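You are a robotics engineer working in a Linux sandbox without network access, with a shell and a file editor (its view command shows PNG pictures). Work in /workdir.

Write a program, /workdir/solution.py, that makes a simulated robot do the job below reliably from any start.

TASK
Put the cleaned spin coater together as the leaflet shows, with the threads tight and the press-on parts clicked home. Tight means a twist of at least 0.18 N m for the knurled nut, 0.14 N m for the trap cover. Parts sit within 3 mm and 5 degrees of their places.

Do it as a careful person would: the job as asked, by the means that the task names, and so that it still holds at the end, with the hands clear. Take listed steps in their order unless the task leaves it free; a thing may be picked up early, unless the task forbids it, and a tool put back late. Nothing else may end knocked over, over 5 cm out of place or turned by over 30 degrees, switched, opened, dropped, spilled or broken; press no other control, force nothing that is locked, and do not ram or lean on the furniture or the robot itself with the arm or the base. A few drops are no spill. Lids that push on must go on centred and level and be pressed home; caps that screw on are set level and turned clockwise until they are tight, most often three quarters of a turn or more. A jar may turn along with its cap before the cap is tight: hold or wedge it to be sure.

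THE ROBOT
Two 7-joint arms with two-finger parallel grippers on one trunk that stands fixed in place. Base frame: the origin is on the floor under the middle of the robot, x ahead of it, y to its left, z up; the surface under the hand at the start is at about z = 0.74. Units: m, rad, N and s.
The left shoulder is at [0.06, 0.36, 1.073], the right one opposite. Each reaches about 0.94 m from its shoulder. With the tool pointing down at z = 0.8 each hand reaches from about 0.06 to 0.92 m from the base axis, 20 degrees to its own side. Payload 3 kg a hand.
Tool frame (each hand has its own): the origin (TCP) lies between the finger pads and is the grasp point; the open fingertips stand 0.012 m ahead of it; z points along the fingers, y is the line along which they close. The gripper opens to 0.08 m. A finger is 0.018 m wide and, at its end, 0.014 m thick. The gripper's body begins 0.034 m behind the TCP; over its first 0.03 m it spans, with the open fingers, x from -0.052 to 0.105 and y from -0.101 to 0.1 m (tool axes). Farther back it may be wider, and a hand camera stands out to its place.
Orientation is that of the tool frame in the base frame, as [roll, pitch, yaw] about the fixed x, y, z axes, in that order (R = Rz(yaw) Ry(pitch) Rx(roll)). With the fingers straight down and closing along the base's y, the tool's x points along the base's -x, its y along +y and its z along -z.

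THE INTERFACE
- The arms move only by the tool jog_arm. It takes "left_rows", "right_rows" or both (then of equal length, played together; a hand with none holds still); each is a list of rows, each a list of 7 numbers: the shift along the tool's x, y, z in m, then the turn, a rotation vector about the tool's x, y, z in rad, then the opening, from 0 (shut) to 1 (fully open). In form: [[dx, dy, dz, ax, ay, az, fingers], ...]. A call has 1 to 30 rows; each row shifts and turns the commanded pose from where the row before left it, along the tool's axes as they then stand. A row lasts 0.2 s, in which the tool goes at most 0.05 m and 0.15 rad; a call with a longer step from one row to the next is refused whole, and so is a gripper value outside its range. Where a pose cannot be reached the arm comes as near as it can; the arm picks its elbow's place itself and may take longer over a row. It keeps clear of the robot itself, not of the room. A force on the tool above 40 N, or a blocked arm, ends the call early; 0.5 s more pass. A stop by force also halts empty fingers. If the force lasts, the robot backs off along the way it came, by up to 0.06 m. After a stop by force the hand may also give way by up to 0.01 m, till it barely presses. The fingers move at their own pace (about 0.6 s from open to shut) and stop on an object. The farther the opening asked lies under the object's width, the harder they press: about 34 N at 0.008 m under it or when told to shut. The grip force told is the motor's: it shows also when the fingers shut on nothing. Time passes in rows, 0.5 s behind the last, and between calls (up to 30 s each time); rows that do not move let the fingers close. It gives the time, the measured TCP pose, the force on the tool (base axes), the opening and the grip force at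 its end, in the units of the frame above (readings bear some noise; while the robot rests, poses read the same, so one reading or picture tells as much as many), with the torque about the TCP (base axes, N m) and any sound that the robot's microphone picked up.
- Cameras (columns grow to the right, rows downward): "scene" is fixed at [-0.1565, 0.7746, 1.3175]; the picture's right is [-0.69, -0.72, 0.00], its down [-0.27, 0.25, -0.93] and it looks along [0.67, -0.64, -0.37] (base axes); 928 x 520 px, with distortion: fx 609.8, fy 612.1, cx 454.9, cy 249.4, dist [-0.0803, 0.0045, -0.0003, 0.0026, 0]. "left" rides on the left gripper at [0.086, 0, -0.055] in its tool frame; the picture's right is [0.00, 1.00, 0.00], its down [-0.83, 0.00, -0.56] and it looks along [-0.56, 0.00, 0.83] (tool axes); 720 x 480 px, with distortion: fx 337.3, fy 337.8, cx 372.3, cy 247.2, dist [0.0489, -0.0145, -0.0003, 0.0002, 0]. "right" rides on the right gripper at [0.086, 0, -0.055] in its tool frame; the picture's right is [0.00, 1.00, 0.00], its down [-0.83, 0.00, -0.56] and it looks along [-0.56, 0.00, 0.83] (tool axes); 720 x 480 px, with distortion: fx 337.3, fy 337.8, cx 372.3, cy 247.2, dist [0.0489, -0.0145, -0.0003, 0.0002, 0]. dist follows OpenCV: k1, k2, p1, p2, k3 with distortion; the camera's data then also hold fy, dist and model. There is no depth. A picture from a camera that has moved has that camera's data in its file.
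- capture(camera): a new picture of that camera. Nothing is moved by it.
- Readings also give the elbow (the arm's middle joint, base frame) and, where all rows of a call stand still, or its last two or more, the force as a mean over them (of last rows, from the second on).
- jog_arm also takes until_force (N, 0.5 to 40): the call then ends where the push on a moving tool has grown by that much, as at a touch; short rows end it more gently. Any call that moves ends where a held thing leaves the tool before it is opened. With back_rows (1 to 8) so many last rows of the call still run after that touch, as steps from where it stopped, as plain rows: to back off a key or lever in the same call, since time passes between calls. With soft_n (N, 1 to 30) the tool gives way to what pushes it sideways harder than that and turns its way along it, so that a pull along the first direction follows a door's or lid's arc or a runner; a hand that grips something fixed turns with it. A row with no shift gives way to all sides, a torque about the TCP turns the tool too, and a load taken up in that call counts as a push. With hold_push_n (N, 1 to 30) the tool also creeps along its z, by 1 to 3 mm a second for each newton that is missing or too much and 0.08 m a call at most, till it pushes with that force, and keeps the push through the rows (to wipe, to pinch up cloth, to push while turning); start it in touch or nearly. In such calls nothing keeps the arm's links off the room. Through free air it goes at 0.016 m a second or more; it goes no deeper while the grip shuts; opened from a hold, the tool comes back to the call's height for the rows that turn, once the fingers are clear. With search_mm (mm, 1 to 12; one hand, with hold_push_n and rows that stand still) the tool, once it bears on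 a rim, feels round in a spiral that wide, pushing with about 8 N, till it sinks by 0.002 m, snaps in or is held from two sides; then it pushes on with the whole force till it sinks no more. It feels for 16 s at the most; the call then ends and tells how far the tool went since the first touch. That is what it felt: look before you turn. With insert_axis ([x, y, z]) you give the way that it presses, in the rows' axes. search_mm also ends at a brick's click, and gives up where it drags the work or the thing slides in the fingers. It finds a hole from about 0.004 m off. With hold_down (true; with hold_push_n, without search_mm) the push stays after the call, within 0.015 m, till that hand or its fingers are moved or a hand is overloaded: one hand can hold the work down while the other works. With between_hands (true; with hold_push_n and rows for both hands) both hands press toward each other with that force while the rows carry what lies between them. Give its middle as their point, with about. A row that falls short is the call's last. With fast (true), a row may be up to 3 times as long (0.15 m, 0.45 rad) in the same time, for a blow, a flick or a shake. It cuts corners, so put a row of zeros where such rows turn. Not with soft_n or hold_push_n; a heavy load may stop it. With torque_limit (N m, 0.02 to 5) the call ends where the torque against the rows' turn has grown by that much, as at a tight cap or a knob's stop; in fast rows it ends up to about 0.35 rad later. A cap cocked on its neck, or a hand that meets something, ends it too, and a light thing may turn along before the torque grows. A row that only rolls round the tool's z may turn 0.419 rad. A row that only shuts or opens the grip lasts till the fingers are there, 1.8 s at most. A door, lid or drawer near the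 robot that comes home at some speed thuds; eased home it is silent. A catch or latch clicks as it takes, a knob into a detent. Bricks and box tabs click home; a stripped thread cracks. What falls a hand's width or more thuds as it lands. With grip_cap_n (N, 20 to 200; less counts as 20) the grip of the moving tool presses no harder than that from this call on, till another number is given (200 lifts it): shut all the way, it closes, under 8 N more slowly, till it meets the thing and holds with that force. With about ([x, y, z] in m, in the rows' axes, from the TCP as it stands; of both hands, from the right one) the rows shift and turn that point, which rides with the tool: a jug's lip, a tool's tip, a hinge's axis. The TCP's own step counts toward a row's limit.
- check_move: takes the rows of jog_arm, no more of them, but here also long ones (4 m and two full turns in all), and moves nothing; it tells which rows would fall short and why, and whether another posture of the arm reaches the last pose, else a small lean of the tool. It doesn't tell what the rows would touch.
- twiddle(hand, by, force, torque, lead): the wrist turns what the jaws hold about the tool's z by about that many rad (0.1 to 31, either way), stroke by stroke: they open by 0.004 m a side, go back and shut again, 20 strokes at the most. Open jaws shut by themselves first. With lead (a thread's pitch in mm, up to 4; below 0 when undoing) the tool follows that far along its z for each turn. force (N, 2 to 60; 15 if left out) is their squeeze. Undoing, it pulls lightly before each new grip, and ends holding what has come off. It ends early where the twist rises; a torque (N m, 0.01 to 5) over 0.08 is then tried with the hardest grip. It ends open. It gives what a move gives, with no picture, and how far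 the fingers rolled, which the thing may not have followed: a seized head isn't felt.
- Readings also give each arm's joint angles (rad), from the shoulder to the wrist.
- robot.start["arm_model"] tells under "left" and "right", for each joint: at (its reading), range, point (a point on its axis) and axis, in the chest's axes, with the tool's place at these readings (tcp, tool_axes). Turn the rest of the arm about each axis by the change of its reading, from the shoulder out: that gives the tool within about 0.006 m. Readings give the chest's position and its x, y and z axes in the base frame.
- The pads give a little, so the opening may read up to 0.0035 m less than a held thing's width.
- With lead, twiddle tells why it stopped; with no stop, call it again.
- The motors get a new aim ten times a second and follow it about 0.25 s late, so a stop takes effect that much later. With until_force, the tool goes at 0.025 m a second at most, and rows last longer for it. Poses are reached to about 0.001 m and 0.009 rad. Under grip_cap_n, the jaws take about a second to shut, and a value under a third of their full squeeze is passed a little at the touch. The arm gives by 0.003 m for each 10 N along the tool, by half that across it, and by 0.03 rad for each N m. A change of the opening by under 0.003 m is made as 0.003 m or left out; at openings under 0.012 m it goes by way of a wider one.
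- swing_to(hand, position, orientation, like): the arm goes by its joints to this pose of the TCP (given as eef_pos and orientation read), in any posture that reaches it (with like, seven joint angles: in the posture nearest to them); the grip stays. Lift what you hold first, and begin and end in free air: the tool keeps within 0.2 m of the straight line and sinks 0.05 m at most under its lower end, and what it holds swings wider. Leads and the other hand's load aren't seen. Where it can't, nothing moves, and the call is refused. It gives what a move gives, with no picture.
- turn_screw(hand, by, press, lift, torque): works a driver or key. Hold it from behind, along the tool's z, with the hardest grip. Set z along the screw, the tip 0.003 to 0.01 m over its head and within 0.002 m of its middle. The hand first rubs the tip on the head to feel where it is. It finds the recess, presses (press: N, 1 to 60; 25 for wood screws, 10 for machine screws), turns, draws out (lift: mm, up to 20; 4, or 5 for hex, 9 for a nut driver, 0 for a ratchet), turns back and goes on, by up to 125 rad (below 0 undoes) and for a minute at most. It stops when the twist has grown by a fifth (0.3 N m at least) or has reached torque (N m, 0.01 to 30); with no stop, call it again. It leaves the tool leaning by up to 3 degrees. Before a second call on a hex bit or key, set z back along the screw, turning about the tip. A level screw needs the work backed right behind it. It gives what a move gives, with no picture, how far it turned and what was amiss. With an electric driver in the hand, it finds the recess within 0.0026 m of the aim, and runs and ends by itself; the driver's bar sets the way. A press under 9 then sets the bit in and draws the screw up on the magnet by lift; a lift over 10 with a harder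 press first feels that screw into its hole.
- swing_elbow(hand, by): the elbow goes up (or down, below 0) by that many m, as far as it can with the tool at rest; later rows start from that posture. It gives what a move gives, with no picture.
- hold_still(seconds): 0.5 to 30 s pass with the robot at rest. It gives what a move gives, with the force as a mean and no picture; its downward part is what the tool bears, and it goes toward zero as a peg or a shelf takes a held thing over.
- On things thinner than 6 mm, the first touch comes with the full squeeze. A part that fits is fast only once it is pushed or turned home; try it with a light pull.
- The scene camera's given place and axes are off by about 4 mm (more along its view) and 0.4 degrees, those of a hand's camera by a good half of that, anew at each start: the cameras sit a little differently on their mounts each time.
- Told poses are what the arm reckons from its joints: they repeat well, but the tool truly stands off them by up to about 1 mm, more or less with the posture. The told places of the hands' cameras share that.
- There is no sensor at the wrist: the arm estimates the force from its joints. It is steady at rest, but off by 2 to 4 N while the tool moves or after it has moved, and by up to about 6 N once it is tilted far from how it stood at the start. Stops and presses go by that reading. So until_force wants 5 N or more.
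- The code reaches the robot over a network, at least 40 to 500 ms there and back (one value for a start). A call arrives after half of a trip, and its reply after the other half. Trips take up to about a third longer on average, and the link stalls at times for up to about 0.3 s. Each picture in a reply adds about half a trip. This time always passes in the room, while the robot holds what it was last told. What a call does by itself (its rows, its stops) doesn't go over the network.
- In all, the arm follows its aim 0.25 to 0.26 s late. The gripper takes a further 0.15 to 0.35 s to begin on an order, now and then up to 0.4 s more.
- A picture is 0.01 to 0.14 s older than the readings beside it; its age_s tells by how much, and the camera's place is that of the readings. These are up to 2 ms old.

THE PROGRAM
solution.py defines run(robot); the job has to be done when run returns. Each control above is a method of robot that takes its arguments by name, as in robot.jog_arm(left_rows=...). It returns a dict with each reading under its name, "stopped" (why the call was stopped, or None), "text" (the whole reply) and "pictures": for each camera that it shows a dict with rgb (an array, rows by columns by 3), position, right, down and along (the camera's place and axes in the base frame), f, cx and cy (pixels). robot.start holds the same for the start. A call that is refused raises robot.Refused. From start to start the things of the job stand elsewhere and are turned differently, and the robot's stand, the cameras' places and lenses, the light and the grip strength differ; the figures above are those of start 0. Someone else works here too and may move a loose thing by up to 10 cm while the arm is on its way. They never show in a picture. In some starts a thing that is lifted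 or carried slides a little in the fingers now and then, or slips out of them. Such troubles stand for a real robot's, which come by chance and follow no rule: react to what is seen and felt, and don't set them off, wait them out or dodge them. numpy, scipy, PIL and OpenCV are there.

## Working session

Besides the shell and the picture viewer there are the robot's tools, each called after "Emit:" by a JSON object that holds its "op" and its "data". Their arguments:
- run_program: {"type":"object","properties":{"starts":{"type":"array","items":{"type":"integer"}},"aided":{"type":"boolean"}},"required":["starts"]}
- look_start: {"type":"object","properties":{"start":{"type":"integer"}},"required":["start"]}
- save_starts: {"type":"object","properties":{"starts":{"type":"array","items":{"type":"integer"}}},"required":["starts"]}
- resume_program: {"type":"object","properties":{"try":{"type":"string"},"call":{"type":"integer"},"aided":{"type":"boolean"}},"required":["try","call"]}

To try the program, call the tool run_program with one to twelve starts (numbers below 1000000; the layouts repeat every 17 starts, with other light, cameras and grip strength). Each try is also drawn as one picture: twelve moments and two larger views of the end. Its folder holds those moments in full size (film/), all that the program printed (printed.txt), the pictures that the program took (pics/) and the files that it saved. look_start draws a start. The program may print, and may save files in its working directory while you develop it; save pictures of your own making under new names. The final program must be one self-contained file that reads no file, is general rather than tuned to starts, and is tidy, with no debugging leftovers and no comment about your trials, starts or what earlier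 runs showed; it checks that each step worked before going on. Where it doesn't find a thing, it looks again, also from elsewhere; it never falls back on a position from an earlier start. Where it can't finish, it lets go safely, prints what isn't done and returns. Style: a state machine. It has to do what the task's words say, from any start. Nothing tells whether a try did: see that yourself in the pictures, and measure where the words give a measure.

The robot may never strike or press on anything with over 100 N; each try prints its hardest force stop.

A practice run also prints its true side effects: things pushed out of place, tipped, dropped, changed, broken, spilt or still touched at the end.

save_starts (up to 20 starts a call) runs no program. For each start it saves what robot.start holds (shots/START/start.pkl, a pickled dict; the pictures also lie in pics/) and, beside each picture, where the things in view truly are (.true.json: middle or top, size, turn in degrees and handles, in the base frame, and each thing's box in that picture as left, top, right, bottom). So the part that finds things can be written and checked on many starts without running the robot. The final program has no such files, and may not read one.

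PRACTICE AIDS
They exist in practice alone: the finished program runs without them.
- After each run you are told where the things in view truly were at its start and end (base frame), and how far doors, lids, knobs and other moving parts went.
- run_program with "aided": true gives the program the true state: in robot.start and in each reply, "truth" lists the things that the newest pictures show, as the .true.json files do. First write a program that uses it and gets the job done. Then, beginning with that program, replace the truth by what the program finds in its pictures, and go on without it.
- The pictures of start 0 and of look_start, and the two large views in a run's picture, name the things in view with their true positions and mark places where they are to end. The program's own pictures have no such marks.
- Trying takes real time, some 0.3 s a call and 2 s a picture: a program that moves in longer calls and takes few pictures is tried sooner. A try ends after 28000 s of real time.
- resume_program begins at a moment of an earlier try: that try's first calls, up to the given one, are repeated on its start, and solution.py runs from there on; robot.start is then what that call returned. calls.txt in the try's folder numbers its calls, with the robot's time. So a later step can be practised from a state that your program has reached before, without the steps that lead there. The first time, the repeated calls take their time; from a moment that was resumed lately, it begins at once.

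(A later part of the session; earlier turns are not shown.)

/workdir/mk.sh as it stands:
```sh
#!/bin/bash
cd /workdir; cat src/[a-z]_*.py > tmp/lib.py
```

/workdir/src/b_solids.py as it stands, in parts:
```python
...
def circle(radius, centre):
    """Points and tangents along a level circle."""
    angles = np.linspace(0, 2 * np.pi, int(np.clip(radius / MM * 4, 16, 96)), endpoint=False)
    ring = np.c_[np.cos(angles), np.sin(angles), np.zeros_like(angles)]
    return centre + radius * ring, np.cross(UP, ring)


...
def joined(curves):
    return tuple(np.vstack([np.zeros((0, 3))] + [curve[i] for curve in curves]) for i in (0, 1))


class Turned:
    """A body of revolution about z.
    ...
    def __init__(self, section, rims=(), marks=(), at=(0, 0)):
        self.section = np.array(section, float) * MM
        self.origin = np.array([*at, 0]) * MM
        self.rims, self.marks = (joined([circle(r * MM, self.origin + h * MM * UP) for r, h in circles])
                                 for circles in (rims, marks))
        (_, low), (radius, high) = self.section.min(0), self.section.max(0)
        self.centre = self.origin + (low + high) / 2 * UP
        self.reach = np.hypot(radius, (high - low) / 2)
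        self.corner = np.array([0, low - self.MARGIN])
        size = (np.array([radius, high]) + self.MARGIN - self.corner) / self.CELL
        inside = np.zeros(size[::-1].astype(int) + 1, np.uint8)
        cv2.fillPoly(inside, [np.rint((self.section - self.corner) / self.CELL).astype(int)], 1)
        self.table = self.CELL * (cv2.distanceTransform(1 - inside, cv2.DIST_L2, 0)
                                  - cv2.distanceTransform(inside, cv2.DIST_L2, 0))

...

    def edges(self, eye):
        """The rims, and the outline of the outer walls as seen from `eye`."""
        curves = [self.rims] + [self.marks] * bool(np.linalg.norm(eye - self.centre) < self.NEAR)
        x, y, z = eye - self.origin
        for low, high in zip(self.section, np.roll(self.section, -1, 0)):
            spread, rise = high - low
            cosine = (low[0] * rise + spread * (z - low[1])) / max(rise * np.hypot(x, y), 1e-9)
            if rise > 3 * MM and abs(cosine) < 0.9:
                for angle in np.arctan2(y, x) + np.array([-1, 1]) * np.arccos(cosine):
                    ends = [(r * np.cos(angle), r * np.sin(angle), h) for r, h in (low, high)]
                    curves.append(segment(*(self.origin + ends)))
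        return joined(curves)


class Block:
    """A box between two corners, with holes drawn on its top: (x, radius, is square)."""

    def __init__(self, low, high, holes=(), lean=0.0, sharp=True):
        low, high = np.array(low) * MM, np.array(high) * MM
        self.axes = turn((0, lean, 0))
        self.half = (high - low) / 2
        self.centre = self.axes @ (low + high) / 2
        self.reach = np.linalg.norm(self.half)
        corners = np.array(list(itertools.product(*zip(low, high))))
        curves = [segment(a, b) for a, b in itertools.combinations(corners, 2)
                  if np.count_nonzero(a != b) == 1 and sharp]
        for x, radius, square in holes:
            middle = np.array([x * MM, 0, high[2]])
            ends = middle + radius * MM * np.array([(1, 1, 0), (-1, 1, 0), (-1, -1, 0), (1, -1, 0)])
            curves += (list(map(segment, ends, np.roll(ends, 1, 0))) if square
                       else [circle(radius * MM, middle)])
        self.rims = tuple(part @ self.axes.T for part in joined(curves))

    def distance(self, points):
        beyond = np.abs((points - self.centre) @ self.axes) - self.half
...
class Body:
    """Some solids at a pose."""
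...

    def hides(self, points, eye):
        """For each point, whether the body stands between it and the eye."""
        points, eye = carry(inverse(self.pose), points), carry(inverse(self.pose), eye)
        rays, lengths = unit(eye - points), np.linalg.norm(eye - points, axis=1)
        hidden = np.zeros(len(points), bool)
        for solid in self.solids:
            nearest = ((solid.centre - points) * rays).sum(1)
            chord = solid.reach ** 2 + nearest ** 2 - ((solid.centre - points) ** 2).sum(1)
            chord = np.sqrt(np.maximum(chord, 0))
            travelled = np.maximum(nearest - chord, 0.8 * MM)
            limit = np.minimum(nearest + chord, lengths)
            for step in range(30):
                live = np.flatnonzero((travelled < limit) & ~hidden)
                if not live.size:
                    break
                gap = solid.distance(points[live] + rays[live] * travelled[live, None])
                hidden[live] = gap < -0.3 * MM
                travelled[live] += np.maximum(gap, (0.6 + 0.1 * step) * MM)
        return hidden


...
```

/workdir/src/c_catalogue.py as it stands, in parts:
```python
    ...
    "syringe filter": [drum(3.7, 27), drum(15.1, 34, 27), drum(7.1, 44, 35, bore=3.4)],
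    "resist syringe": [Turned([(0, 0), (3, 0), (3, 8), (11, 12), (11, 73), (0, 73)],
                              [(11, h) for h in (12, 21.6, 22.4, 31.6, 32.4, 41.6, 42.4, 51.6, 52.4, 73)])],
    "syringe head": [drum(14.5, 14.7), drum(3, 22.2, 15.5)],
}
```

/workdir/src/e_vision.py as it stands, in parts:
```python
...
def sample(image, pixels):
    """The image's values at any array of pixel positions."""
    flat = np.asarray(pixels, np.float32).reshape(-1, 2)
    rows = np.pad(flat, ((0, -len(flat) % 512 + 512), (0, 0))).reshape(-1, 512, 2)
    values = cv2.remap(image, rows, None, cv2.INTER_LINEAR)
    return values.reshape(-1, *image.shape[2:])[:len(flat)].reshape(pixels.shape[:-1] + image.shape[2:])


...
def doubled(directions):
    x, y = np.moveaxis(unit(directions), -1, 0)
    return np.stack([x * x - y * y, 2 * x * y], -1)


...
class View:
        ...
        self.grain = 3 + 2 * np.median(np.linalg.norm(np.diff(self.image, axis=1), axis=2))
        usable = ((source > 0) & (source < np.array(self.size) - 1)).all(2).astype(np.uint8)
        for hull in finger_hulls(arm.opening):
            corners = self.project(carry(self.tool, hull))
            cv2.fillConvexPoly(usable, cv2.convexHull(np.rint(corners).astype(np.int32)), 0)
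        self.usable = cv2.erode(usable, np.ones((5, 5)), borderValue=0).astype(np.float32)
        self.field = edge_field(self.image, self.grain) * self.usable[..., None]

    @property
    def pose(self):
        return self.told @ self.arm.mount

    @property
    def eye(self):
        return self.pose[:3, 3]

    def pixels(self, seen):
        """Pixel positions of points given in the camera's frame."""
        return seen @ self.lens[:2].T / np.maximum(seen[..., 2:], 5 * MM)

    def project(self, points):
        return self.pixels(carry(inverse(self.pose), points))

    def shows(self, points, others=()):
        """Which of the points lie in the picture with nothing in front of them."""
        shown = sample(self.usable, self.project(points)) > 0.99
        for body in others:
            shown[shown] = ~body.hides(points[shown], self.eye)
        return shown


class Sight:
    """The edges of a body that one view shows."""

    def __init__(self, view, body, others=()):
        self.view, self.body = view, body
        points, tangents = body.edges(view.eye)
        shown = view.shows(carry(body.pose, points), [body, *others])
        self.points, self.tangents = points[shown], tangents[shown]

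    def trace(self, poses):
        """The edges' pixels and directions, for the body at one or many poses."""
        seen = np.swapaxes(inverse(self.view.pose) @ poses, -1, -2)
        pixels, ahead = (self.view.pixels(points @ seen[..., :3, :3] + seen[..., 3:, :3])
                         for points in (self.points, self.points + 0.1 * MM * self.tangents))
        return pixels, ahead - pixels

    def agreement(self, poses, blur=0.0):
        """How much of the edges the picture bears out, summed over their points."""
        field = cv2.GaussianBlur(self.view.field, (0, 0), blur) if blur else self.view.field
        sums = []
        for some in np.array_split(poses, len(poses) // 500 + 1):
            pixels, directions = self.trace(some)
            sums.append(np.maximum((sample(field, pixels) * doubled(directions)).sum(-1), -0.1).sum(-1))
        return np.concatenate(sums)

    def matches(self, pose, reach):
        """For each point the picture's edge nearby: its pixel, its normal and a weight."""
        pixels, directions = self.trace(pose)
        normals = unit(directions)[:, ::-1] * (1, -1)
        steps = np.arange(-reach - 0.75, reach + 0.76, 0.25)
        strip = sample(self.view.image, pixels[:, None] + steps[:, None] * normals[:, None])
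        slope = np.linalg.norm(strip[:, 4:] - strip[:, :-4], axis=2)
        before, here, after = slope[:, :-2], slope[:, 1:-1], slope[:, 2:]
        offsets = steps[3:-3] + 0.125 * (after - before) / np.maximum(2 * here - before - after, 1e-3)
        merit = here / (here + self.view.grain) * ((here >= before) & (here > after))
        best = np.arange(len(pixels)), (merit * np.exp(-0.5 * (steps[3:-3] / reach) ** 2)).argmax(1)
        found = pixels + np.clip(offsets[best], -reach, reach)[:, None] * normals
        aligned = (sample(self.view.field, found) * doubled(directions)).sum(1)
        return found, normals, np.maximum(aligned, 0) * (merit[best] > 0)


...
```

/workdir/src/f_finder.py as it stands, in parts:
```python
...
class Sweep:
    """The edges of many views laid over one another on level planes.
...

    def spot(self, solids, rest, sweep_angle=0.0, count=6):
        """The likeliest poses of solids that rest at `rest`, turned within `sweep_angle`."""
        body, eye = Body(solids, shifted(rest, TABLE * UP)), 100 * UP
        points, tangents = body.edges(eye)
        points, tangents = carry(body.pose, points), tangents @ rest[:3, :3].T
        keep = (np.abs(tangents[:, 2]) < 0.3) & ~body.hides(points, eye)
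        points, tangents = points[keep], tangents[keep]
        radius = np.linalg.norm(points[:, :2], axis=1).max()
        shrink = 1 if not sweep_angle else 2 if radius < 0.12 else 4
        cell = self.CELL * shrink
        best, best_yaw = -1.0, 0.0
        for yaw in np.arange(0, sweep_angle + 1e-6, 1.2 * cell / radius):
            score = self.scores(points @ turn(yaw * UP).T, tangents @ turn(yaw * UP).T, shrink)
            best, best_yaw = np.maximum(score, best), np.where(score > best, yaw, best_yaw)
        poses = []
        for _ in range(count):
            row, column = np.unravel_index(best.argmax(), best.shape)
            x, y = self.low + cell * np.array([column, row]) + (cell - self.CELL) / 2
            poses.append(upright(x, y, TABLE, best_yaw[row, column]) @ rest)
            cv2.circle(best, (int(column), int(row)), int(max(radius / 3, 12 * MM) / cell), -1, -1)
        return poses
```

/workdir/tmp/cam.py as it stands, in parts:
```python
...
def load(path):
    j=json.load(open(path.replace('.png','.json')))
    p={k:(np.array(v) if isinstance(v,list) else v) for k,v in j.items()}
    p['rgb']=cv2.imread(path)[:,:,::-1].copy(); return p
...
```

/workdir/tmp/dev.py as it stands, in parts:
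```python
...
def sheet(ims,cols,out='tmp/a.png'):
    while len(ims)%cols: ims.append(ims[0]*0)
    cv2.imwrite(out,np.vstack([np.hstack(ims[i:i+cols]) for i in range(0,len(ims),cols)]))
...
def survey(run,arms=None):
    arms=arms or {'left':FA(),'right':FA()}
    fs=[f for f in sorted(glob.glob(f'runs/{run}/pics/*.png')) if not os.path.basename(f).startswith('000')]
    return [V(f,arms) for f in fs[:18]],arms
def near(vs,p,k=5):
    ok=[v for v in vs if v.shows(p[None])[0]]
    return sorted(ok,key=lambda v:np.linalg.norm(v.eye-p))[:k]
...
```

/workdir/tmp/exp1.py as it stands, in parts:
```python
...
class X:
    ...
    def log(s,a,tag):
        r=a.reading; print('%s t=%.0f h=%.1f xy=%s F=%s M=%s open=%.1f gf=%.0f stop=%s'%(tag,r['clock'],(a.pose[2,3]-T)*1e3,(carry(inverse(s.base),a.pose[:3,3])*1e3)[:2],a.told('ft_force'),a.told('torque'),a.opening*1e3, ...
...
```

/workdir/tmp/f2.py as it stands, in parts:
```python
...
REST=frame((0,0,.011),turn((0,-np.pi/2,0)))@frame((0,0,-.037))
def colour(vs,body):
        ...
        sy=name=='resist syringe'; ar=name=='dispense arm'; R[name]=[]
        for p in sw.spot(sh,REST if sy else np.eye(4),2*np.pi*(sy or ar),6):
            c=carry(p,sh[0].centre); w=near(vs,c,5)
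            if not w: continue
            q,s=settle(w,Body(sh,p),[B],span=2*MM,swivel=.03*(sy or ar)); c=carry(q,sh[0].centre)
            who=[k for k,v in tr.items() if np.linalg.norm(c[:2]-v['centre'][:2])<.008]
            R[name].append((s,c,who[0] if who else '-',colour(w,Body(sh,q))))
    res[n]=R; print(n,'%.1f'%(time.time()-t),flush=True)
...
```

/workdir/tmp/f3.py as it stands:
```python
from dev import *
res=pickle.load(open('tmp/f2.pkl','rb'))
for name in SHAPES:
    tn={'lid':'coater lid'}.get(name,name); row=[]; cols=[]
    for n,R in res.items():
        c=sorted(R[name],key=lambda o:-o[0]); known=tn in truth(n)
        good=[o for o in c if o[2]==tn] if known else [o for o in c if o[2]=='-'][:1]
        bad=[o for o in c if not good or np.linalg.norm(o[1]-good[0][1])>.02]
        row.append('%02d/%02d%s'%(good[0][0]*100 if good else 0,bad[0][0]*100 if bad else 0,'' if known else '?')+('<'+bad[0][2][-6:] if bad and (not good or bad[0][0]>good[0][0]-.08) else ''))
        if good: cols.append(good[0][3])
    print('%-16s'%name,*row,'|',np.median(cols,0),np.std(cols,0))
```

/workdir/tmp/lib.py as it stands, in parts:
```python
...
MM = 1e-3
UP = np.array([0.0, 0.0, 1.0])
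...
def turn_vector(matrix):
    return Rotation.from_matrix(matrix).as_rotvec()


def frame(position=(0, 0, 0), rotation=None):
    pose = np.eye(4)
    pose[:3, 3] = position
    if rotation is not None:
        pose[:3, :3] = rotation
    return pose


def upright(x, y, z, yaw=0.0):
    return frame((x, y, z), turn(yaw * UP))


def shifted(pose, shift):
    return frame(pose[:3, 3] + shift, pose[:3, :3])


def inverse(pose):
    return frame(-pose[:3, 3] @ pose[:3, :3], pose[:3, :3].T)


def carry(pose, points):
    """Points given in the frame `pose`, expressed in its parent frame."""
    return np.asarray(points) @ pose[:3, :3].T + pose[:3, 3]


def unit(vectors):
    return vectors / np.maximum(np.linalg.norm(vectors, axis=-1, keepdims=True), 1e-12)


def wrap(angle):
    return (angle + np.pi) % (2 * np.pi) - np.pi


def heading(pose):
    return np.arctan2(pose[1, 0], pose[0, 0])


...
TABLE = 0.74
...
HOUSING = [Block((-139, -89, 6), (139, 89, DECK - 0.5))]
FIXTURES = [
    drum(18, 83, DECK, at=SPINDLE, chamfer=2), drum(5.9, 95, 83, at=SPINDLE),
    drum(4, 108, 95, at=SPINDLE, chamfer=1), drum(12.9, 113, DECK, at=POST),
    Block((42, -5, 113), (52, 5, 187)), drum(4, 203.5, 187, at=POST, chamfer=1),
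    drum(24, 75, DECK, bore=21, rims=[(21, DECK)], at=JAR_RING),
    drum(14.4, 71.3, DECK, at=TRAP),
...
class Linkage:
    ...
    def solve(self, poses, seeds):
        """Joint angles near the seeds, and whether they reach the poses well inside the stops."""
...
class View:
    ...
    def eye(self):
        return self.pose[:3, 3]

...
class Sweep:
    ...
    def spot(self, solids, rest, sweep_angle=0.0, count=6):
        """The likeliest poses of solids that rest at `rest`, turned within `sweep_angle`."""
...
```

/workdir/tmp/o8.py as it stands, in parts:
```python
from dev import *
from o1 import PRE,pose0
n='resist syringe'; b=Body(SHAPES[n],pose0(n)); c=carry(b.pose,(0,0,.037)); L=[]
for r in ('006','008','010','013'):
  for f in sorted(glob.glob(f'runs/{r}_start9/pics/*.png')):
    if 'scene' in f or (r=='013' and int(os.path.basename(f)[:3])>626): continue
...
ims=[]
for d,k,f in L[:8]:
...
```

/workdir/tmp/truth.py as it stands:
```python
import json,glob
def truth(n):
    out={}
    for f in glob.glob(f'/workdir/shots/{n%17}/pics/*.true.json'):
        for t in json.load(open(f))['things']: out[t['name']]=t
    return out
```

```bash
cd /workdir && sed -i 's/np.linalg.norm(d)<.3 and angle_between(d,p\[.along.\])<.62 and d@p\[.down.\]<.1\*np.linalg.norm(d)/np.linalg.norm(d)<.4 and abs(d@p["right"])<.95*(d@p["along"]) and -.62<(d@p["down"])\/(d@p["along"])<.25/' tmp/o8.py && python3 tmp/o8.py | head -12
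```

```text
(np.float64(0.136), np.float64(-0.62), 'runs/006_start9/pics/316_right.png')
(np.float64(0.316), np.float64(-0.27), 'runs/006_start9/pics/321_right.png')
(np.float64(0.332), np.float64(0.09), 'runs/006_start9/pics/300_right.png')
(np.float64(0.356), np.float64(-0.49), 'runs/006_start9/pics/132_right.png')
(np.float64(0.359), np.float64(0.15), 'runs/006_start9/pics/218_right.png')
(np.float64(0.361), np.float64(0.23), 'runs/006_start9/pics/354_right.png')
(np.float64(0.367), np.float64(0.51), 'runs/006_start9/pics/375_right.png')
(np.float64(0.37), np.float64(-0.16), 'runs/008_start9/pics/000_right.png')
(np.float64(0.371), np.float64(-0.33), 'runs/006_start9/pics/334_right.png')
(np.float64(0.391), np.float64(-0.11), 'runs/006_start9/pics/280_right.png')
```

View /workdir/tmp/a.png

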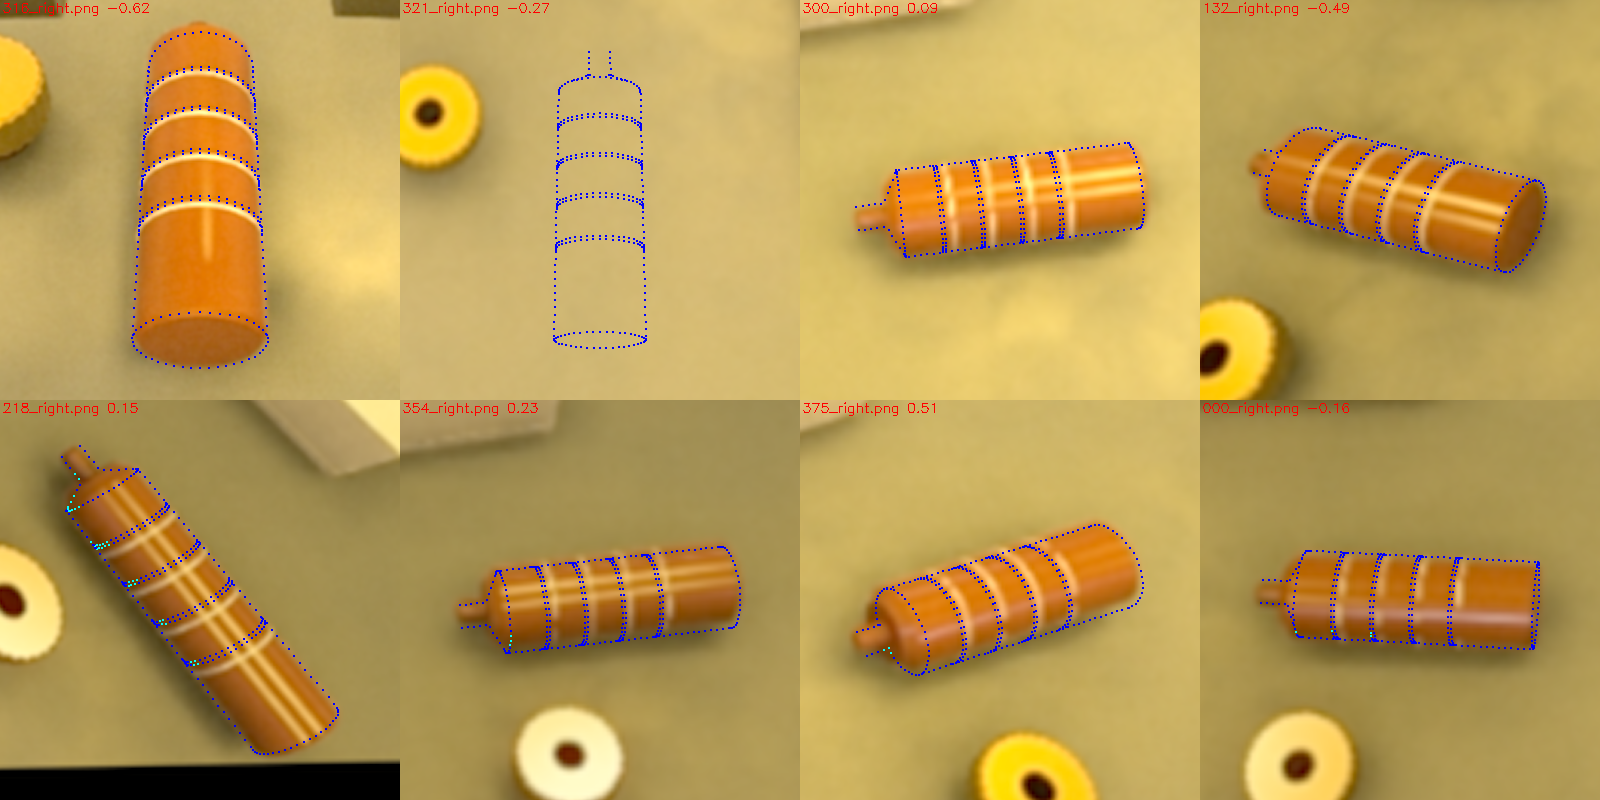

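```bash
cd /workdir && python3 - <<'EOF'
s=open('src/c_catalogue.py').read()
old=s[s.index('    "resist syringe"'):s.index('    "syringe head"')]
s=s.replace(old,'''    "resist syringe": [Turned([(0, 0), (2.7, 0), (2.7, 8), (11, 12), (11, 73.6), (0, 73.6)],
                              [(2.7, 0), (11, 12), (11, 73.6)],
                              [(11, h + side) for h in (23.5, 33.5, 43.5, 53.5) for side in (-0.4, 0.4)])],
''')
open('src/c_catalogue.py','w').write(s)
s=open('tmp/f2.py').read()
s=s.replace("for p in sw.spot(sh,REST if sy else np.eye(4),2*np.pi*(sy or ar),6):","""PP=sw.spot(sh,REST if sy else np.eye(4),2*np.pi*(sy or ar),8)
        if sy or ar: PP+=[shifted(np.eye(4),carry(p,sh[0].centre))@upright(0,0,0,np.pi)@shifted(p,-carry(p,sh[0].centre)) for p in PP]
        for p in PP:""").replace("span=2*MM,swivel=.03*(sy or ar))","span=(2+4*sy)*MM,swivel=.06*(sy or ar))").replace("colour(w,Body(sh,q))))","colour(w,Body(sh,q)),q))")
open('tmp/f2.py','w').write(s)
EOF
./mk.sh; python3 tmp/o5.py resist; python3 tmp/f2.py >/dev/null && python3 tmp/f3.py | grep -E "resist|medium|small|arm"; cat > tmp/f4.py <<'EOF'
from dev import *
res=pickle.load(open('tmp/f2.pkl','rb'))
for n,R in res.items():
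    for name in ('resist syringe','dispense arm'):
        y=truth(n)[name]['yaw']; print(n,name[:3],[('%.2f'%o[0],round(np.degrees(wrap((np.arctan2(-o[4][1,2],-o[4][0,2]) if name[0]=='r' else heading(o[4]))-np.radians(y))))) for o in sorted(R[name],key=lambda o:-o[0]) if o[2]==name],end=' ')
    print([(o[1][:2].round(2),round(float(o[0]),2)) for o in R['speed knob'] if o[3][1]>.7],truth(n)['coater base']['centre'][:2])
EOF
python3 tmp/f4.py | sed 's/array//g'
```

```text
170
== resist syringe 7 views [ 670.58 -170.64  751.  ] 0.50 elev [48, 51, 52, 52, 56, 65, 65]
   (2.7, 0.0) -> [3.24 0.6 ] n=44 w=0.21 rms=0.71 in=0.10
   (11.0, 12.0) -> [11.15 11.01] n=174 w=0.52 rms=0.77 in=0.27
   (11.0, 73.6) -> [10.16 74.36] n=220 w=0.59 rms=1.09 in=0.25
small chuck      56/48<lement 67/53 63/59<- 66/55 62/52 66/52 62/52 64/54 64/52 69/50 | [-0.57  0.02 -0.19] [0.35 0.05 0.15]
medium chuck     58/68<h bowl 69/69<h bowl 70/80< chuck 73/71<h bowl 66/74< chuck 75/68< chuck 67/78< chuck 69/80< chuck 65/75< chuck 70/71< chuck | [-0.26 -0.01 -0.14] [0.12 0.02 0.13]
dispense arm     60/45 62/43 70/48 64/44 68/47 68/45 65/59<- 62/44 65/39 64/46 | [-1.4   0.13 -0.54] [0.13 0.02 0.1 ]
resist syringe   00/45<- 00/45<- 00/44<- 00/47<- 00/38<- 00/48<- 00/45<- 00/46<- 00/46<- 00/47<- | nan nan
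17 res [] 17 dis [('0.61', 0), ('0.60', -180)] [(([ 0.53, -0.29]), 0.75)] [0.66, 0.009]
18 res [] 18 dis [('0.62', 0), ('0.60', 180)] [(([0.58, 0.04]), 0.71), (([ 0.7 , -0.69]), 0.44)] [0.486, 0.2]
20 res [] 20 dis [('0.70', 0), ('0.68', -180)] [(([0.49, 0.3 ]), 0.68), (([0.55, 0.84]), 0.53)] [0.856, -0.218]
21 res [] 21 dis [('0.65', 0), ('0.62', 180)] [(([ 0.69, -0.13]), 0.72)] [0.585, 0.091]
23 res [] 23 dis [('0.68', 0), ('0.66', 180)] [(([ 0.83, -0.24]), 0.72), (([ 0.8 , -0.74]), 0.52)] [0.584, 0.164]
25 res [] 25 dis [('0.68', 0), ('0.66', 180)] [(([ 0.75, -0.2 ]), 0.75)] [0.561, 0.037]
27 res [] 27 dis [('0.65', 0), ('0.64', -180)] [(([0.78, 0.21]), 0.71)] [0.585, 0.091]
29 res [] 29 dis [('0.62', 0), ('0.60', -180)] [(([ 0.63, -0.27]), 0.71), (([ 0.7 , -0.79]), 0.43)] [0.459, 0.113]
30 res [] 30 dis [('0.66', 0), ('0.63', -180)] [(([ 0.48, -0.49]), 0.73)] [0.424, -0.096]
32 res [] 32 dis [('0.64', 0), ('0.63', -180)] [(([0.73, 0.05]), 0.73)] [0.463, 0.091]
numpy/_core/fromnumeric.py:3860: RuntimeWarning: Mean of empty slice.
  return _methods._mean(a, axis=axis, dtype=dtype,
numpy/_core/_methods.py:144: RuntimeWarning: invalid value encountered in scalar divide
  ret = ret.dtype.type(ret / rcount)
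numpy/_core/_methods.py:222: RuntimeWarning: Degrees of freedom <= 0 for slice
  ret = _var(a, axis=axis, dtype=dtype, out=out, ddof=ddof,
numpy/_core/_methods.py:180: RuntimeWarning: invalid value encountered in divide
  arrmean = um.true_divide(arrmean, div, out=arrmean,
numpy/_core/_methods.py:214: RuntimeWarning: invalid value encountered in scalar divide
  ret = ret.dtype.type(ret / rcount)
```

```bash
cd /workdir
python3 - <<'EOF'
s=open('src/e_vision.py').read()
old=s[s.index('class Sight:'):]
new='''class Sight:
    """The edges of some bodies that one view shows."""

    def __init__(self, view, bodies, others=()):
        self.view = view
        points, tangents = joined([body.edges(view.eye) for body in bodies])
        shown = view.shows(points, [*bodies, *others])
        self.points, self.tangents = points[shown], tangents[shown]

    def trace(self, motions):
        """The edges' pixels and directions after one motion of the bodies, or each of many."""
        seen = np.swapaxes(inverse(self.view.pose) @ motions, -1, -2)
        pixels, ahead = (self.view.pixels(points @ seen[..., :3, :3] + seen[..., 3:, :3])
                         for points in (self.points, self.points + 0.1 * MM * self.tangents))
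        return pixels, ahead - pixels

    def agreement(self, motions):
        """For each motion, how much the picture bears the edges out, summed over their points."""
        sums = []
        for some in np.array_split(motions, len(motions) // 300 + 1):
            pixels, directions = self.trace(some)
            aligned = (sample(self.view.field, pixels) * doubled(directions)).sum(-1)
            sums.append(np.maximum(aligned, -0.1).sum(-1))
        return np.concatenate(sums)

    def matches(self, motion, reach):
        """For each point the picture's edge nearby: its pixel, its normal and a weight."""
        pixels, directions = self.trace(motion)
        normals = unit(directions)[:, ::-1] * (1, -1)
        steps = np.arange(-reach - 0.75, reach + 0.76, 0.25)
        strip = sample(self.view.image, pixels[:, None] + steps[:, None] * normals[:, None])
        slope = np.linalg.norm(strip[:, 4:] - strip[:, :-4], axis=2)
        before, here, after = slope[:, :-2], slope[:, 1:-1], slope[:, 2:]
        offsets = steps[3:-3] + 0.125 * (after - before) / np.maximum(2 * here - before - after, 1e-3)
        merit = here / (here + self.view.grain) * ((here >= before) & (here > after))
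        best = np.arange(len(pixels)), (merit * np.exp(-0.5 * (steps[3:-3] / reach) ** 2)).argmax(1)
        found = pixels + np.clip(offsets[best], -reach, reach)[:, None] * normals
        aligned = (sample(self.view.field, found) * doubled(directions)).sum(1)
        return found, normals, np.maximum(aligned, 0) * (merit[best] > 0)


def support(sights, motion=np.eye(4)):
    """The share of the visible edges that the pictures bear out."""
    count = sum(len(sight.points) for sight in sights)
    return sum(sight.agreement(motion[None])[0] for sight in sights) / max(count, 30)


def fit(sights, motion, spreads, reaches=(2.5, 1.5, 1.25)):
    """Adjusts some values until the edges lie on those in the pictures.

    motion(values, sight) moves the sight's edges; `spreads` tells how far each value may be
    expected to lie from zero.
    """
    scaled = np.zeros(len(spreads))
    for reach in reaches if sights else ():
        matches = [sight.matches(motion(scaled * spreads, sight), reach) for sight in sights]
        trust = np.concatenate([weight for _, _, weight in matches])

        def misses(trial):
            return np.concatenate([((sight.trace(motion(trial * spreads, sight))[0] - found) * normals).sum(1)
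                                   for sight, (found, normals, _) in zip(sights, matches)])

        miss = misses(scaled)
        slope = np.transpose([(misses(scaled + 0.01 * row) - miss) / 0.01 for row in np.eye(len(scaled))])
        step = np.zeros_like(scaled)
        for _ in range(8):
            weighted = slope.T * trust / (1 + ((miss + slope @ step) / (0.4 * reach)) ** 2)
            step = -np.linalg.solve(weighted @ slope + 4 * np.eye(len(step)), weighted @ miss + 4 * scaled)
        scaled = scaled + step
    return scaled * spreads


def about(pivot, changes):
    """The motions that shift along and turn about the pivot's axes by six values each."""
    motions = np.tile(np.eye(4), (*changes.shape[:-1], 1, 1))
    motions[..., :3, :3] = Rotation.from_rotvec(changes[..., 3:]).as_matrix()
    motions[..., :3, 3] = changes[..., :3]
    return pivot @ motions @ inverse(pivot)


def freedom(x=0.0, y=0.0, z=0.0, roll=0.0, pitch=0.0, yaw=0.0):
    """Six values for `about`, of shifts in mm and turns in degrees."""
    return np.r_[np.array([x, y, z]) * MM, np.radians([roll, pitch, yaw])]


def sights_of(views, bodies, others=()):
    return [sight for sight in (Sight(view, bodies, others) for view in views) if len(sight.points) > 5]


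def settle(views, bodies, others, spreads, spans=None, pivot=None):
    """The motion that brings the bodies onto their edges in the views, and its support.

    All motions within `spans` are tried first; the best one is then refined.
    """
    pivot = frame(bodies[0].centre) if pivot is None else pivot
    sights, rough = sights_of(views, bodies, others), np.eye(4)
    if sights and spans is not None:
        pace = min(np.linalg.norm(view.eye - pivot[:3, 3]) for view in views) / 170
        lever = max(np.linalg.norm(sight.points - pivot[:3, 3], axis=1).mean() for sight in sights)
        counts = np.minimum(np.ceil(spans * np.repeat([1, lever], 3) / pace), 14).astype(int)
        grid = itertools.product(*(np.linspace(-span, span, 2 * n + 1) for span, n in zip(spans, counts)))
        motions = about(pivot, np.array(list(grid)))
        rough = motions[sum(sight.agreement(motions) for sight in sights).argmax()]
        pivot = rough @ pivot
        sights = sights_of(views, [body.moved(rough) for body in bodies], others)
    fine = about(pivot, fit(sights, lambda change, _: about(pivot, change), spreads))
    return fine @ rough, support(sights, fine)


def calibrate(arm, views, body):
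    """Finds how the arm's camera really sits from its views of a known body."""
    spreads = np.r_[freedom(3, 3, 0.1, yaw=1), freedom(2, 2, 3, 0.25, 0.25, 0.25)]
    for _ in range(2):
        pivot = frame(body.centre)
        values = fit(sights_of(views, [body]),
                     lambda trial, sight: inverse(about(sight.view.pose, trial[6:])) @ about(pivot, trial[:6]),
                     spreads, (6, 4, 2.5, 1.5, 1.25))
        arm.mount = arm.mount @ about(np.eye(4), values[6:])
        body = body.moved(about(pivot, values[:6]))
    return body, support(sights_of(views, [body]))
'''
s=s.replace(old,new)
s=s.replace('''        shown = sample(self.usable, self.project(points)) > 0.99
        for body in others:
            shown[shown] = ~body.hides(points[shown], self.eye)
        return shown
''','''        shown = sample(self.usable, self.project(points)) > 0.99
        shown &= carry(inverse(self.pose), points)[:, 2] > 0.01
        for body in others:
            shown[shown] = ~body.hides(points[shown], self.eye)
        return shown

    def tint(self, body):
        """How much lighter and how much redder than its surroundings the body looks."""
        pixels = self.project(body.edges(self.eye)[0])
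        middle = (pixels.min(0) + pixels.max(0)) / 2
        inside, around = np.zeros((2, *self.usable.shape), np.uint8)
        cv2.fillConvexPoly(inside, cv2.convexHull(np.rint(0.8 * pixels + 0.2 * middle).astype(np.int32)), 1)
        cv2.circle(around, np.rint(middle).astype(int), int(1.5 * np.abs(pixels - middle).max() + 25), 1, -1)
        own, other = (np.median(self.image[mask > 0], axis=0) + 2 for mask in (inside, around - inside))
        red, green, _ = np.log(np.maximum(own, 1) / np.maximum(other, 1))
        return green, red - green
''')
open('src/e_vision.py','w').write(s)
s=open('src/b_solids.py').read()
old=s[s.index('    def edges(self, eye):\n        """Edge points and their tangents, in'):s.index('    def hides(')]
new='''    @property
    def centre(self):
        return carry(self.pose, max(self.solids, key=lambda solid: solid.reach).centre)

    @property
    def skin(self):
        """Points on its edges, to stand for it in tests of room."""
        return carry(self.pose, np.vstack([solid.skin for solid in self.solids]))

    def moved(self, motion):
        return Body(self.solids, motion @ self.pose)

    def edges(self, eye):
        """Points and tangents along its edges, hidden ones included."""
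        points, tangents = joined([solid.edges(carry(inverse(self.pose), eye)) for solid in self.solids])
        return carry(self.pose, points), tangents @ self.pose[:3, :3].T

'''
s=s.replace(old,new)
s=s.replace('''        (_, low), (radius, high) = self.section.min(0)''','''        self.skin = joined([circle(r, self.origin + h * UP) for r, h in self.section])[0][::3]
        (_, low), (radius, high) = self.section.min(0)''')
s=s.replace('''def __init__(self, low, high, holes=(), lean=0.0, sharp=True):''','''def __init__(self, low, high, holes=(), lean=0.0):''').replace(''' == 1 and sharp]''',''' == 1]''')
s=s.replace('''        self.rims = tuple(part @ self.axes.T for part in joined(curves))
''','''        self.rims = tuple(part @ self.axes.T for part in joined(curves))
        self.skin = self.rims[0][::3]
''')
open('src/b_solids.py','w').write(s)
EOF
./mk.sh; python3 - <<'EOF'
import sys; sys.path.insert(0,'tmp')
from dev import *
# crops of the boxes, the stand and the leaflet in a survey, with a metric grid
vs,arms=survey('007_start20')
ims=[]
for i,h in ((0,.06),(9,.04),(15,.025)):
    v=vs[i]; x0,y0={0:(.15,-.75),9:(.15,.45),15:(.4,.05)}[i]; c=.3/450
    H=v.lens@inverse(v.pose)[:3]@np.array([[c,0,x0],[0,c,y0],[0,0,T+h],[0,0,1]])
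    ims.append(cv2.warpPerspective(v.image,H,(450,450),flags=cv2.INTER_CUBIC|cv2.WARP_INVERSE_MAP).clip(0,255).astype('u1')[::-1,:,::-1])
sheet(ims,3)
EOF
```

```text
(no output)
```

```bash
cd /workdir && ls -la src tmp/a.png && grep -n "^def \|^class " src/e_vision.py src/f_finder.py
```

```text
-rw-r--r-- 1 agent agent 466449 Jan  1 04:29 tmp/a.png

src:
total 52
drwxr-xr-x 2 agent agent  4096 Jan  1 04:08 .
drwxr-xr-x 8 agent agent  4096 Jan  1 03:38 ..
-rw-r--r-- 1 agent agent  1659 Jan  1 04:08 a_geometry.py
-rw-r--r-- 1 agent agent  7072 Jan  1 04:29 b_solids.py
-rw-r--r-- 1 agent agent  3549 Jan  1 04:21 c_catalogue.py
-rw-r--r-- 1 agent agent  6458 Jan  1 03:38 d_arm.py
-rw-r--r-- 1 agent agent 10885 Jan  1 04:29 e_vision.py
-rw-r--r-- 1 agent agent  4295 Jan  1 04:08 f_finder.py
src/e_vision.py:7:def sample(image, pixels):
src/e_vision.py:15:def edge_field(image, floor):
src/e_vision.py:24:def doubled(directions):
src/e_vision.py:29:def finger_hulls(opening):
src/e_vision.py:38:class View:
src/e_vision.py:96:class Sight:
src/e_vision.py:137:def support(sights, motion=np.eye(4)):
src/e_vision.py:143:def fit(sights, motion, spreads, reaches=(2.5, 1.5, 1.25)):
src/e_vision.py:168:def about(pivot, changes):
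src/e_vision.py:176:def freedom(x=0.0, y=0.0, z=0.0, roll=0.0, pitch=0.0, yaw=0.0):
src/e_vision.py:181:def sights_of(views, bodies, others=()):
src/e_vision.py:185:def settle(views, bodies, others, spreads, spans=None, pivot=None):
src/e_vision.py:205:def calibrate(arm, views, body):
src/f_finder.py:7:def level_edges(view):
src/f_finder.py:20:class Sweep:
```

View /workdir/tmp/a.png

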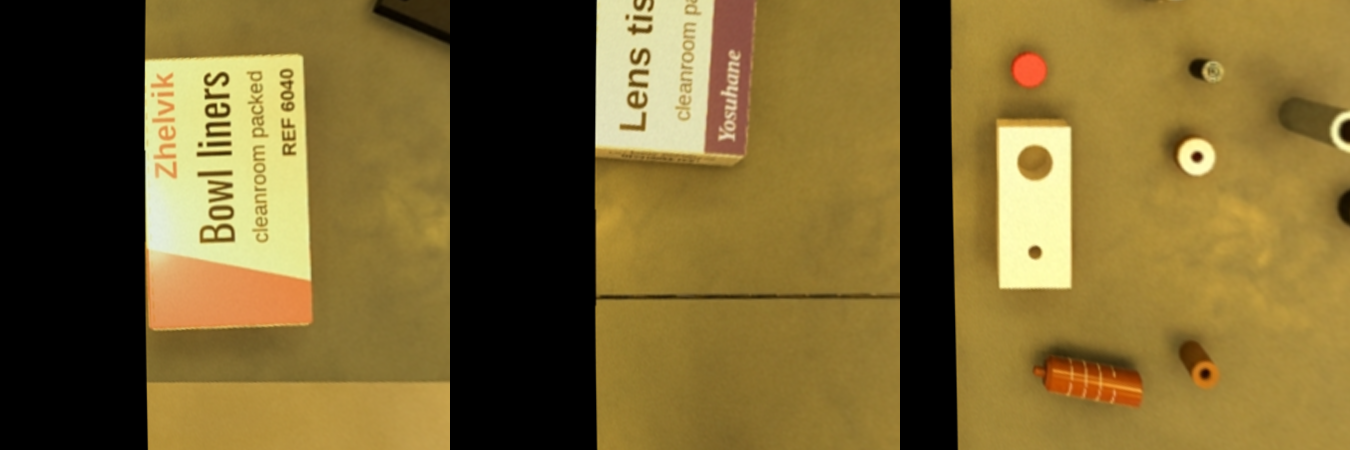

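```bash
cd /workdir && python3 - <<'EOF'
s=open('src/f_finder.py').read()
s=s.replace('''        points, tangents = body.edges(eye)
        points, tangents = carry(body.pose, points), tangents @ rest[:3, :3].T
''','''        points, tangents = body.edges(eye)
''')
s=s.replace('''    def spot(self, solids, rest, sweep_angle=0.0, count=6):
        """The likeliest poses of solids that rest at `rest`, turned within `sweep_angle`."""
        body, eye = Body(solids, shifted(rest, TABLE * UP)), 100 * UP''','''    def spot(self, solids, sweep_angle=0.0, count=8):
        """The likeliest places of solids that stand on the table, turned within `sweep_angle`."""
        body, eye = Body(solids, frame(TABLE * UP)), 100 * UP''')
s=s.replace('''        poses = []
        for _ in range(count):''','''        found = []
        for _ in range(count):''').replace('''poses.append(upright(x, y, TABLE, best_yaw[row, column]) @ rest)''','''found.append(Body(solids, upright(x, y, TABLE, best_yaw[row, column])))''').replace('        return poses\n','        return found\n')
open('src/f_finder.py','w').write(s)
EOF
./mk.sh; cat > tmp/f5.py <<'EOF'
from dev import *
def box(d): return [Block((-d[0]/2,-d[1]/2,0),(d[0]/2,d[1]/2,d[2]))]
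def leaf(d): return [Block((0,-d[0]/2,0),(1,d[0]/2,d[1]),lean=np.radians(d[2]))]
for n in (18,23,27,20):
    vs,arms=survey(f'007_start{n}'); sw=Sweep(vs,(.1,-.9),(1.15,.95))
    B=sw.spot(FIXTURES[6:8]+HOUSING,2*np.pi,1)[0]; B=Body(FIXTURES+HOUSING,B.pose)
    for a in arms.values():
        b,s=calibrate(a,[v for v in vs if v.arm is a],B); print('calib',np.r_[a.mount[:3,3],turn_vector(a.mount[:3,:3])]*1e3,b.pose[:2,3]*1e3,'%.2f'%s)
    sw=Sweep(vs,(.1,-.9),(1.15,.95))
    for name,mk,d0 in (('stand',box,(110,48,25)),('liner',box,(180,110,60)),('tissue',box,(140,100,40)),('leaf',leaf,(420,300,30))):
        def ev(b,w):
            m,s=settle(w,[b],[B],freedom(3,3,yaw=1),freedom(4,4)); return s,b.moved(m)
        C=sw.spot(mk(d0),2*np.pi if name=='leaf' else np.pi,5)
        s,b=max((ev(c,near(vs,c.centre,6) or vs) for c in C if np.linalg.norm(c.centre-B.centre)>.15),key=lambda o:o[0]); w=vs if name=='leaf' else near(vs,b.centre,6); d=np.array(d0,float)
        for st in (6,6,3,3,1.5,.7):
            for i in range(3):
                for sg in (1,-1):
                    e=d.copy(); e[i]+=sg*st*(.3 if name=='leaf' and i==2 else 1); s2,b2=ev(Body(mk(e),b.pose),w)
                    if s2>s: s,b,d=s2,b2,e; break
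        print(n,name,d,'%.2f'%s,b.pose[:2,3],round(np.degrees(heading(b.pose))),len(w))
EOF
python3 tmp/f5.py
```

```text
calib [ 0.28  0.51 -3.4   1.92  3.1   2.2 ] [482.8  201.25] 0.63
calib [ 0.62 -1.56  1.3  -8.   -2.6   2.49] [484.07 200.42] 0.62
18 stand [108.5  48.   26.5] 0.77 [ 0.76 -0.06] 90 6
18 liner [180.8 107.7  60. ] 0.73 [0.95 0.73] 92 6
18 tissue [160.2 107.5  40. ] 0.71 [ 0.95 -0.58] 86 6
18 leaf [420.   309.    28.41] 0.76 [0.83 0.05] 0 18
calib [-1.22  0.47 -1.58 -0.55  4.05  2.06] [582.09 164.54] 0.66
calib [-0.49 -0.51  2.93 -4.41  2.02  3.43] [582.02 164.45] 0.62
23 stand [107.8  47.3  26.5] 0.77 [ 0.86 -0.11] 90 6
23 liner [181.5 109.2  59.2] 0.77 [1.05 0.68] 92 5
23 tissue [141.5 106.   34.7] 0.56 [ 1.05 -0.62] 86 6
23 leaf [420. 300.  30.] 0.36 [ 0.84 -0.45] 91 18
calib [0.11 0.83 0.62 2.08 2.12 3.1 ] [584.69  90.54] 0.61
calib [-0.44 -0.14 -2.48 -2.35 -0.12 -0.97] [586.87  91.87] 0.63
27 stand [107.7  48.   28.7] 0.71 [ 0.76 -0.21] 90 6
27 liner [180.8 109.2  60. ] 0.73 [0.95 0.58] 92 6
27 tissue [160.2 106.8  39.3] 0.69 [ 0.95 -0.73] 86 6
27 leaf [418.5 318.   26.4] 0.74 [ 0.83 -0.16] 0 18
calib [ 1.86 -0.36  0.16 -6.38 -5.21 -0.45] [ 857.28 -217.17] 0.60
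calib [ 0.74  0.83  1.1   0.97 -2.58  0.22] [ 857.03 -216.44] 0.61
20 stand [107.   48.   26.5] 0.76 [0.49 0.21] 90 6
20 liner [180.7 123.5  58.5] 0.86 [ 0.29 -0.58] 92 2
20 tissue [144.5 101.5  36.3] 0.36 [0.68 0.81] 90 4
20 leaf [418.5 311.2  30. ] 0.79 [0.43 0.14] -180 18
```

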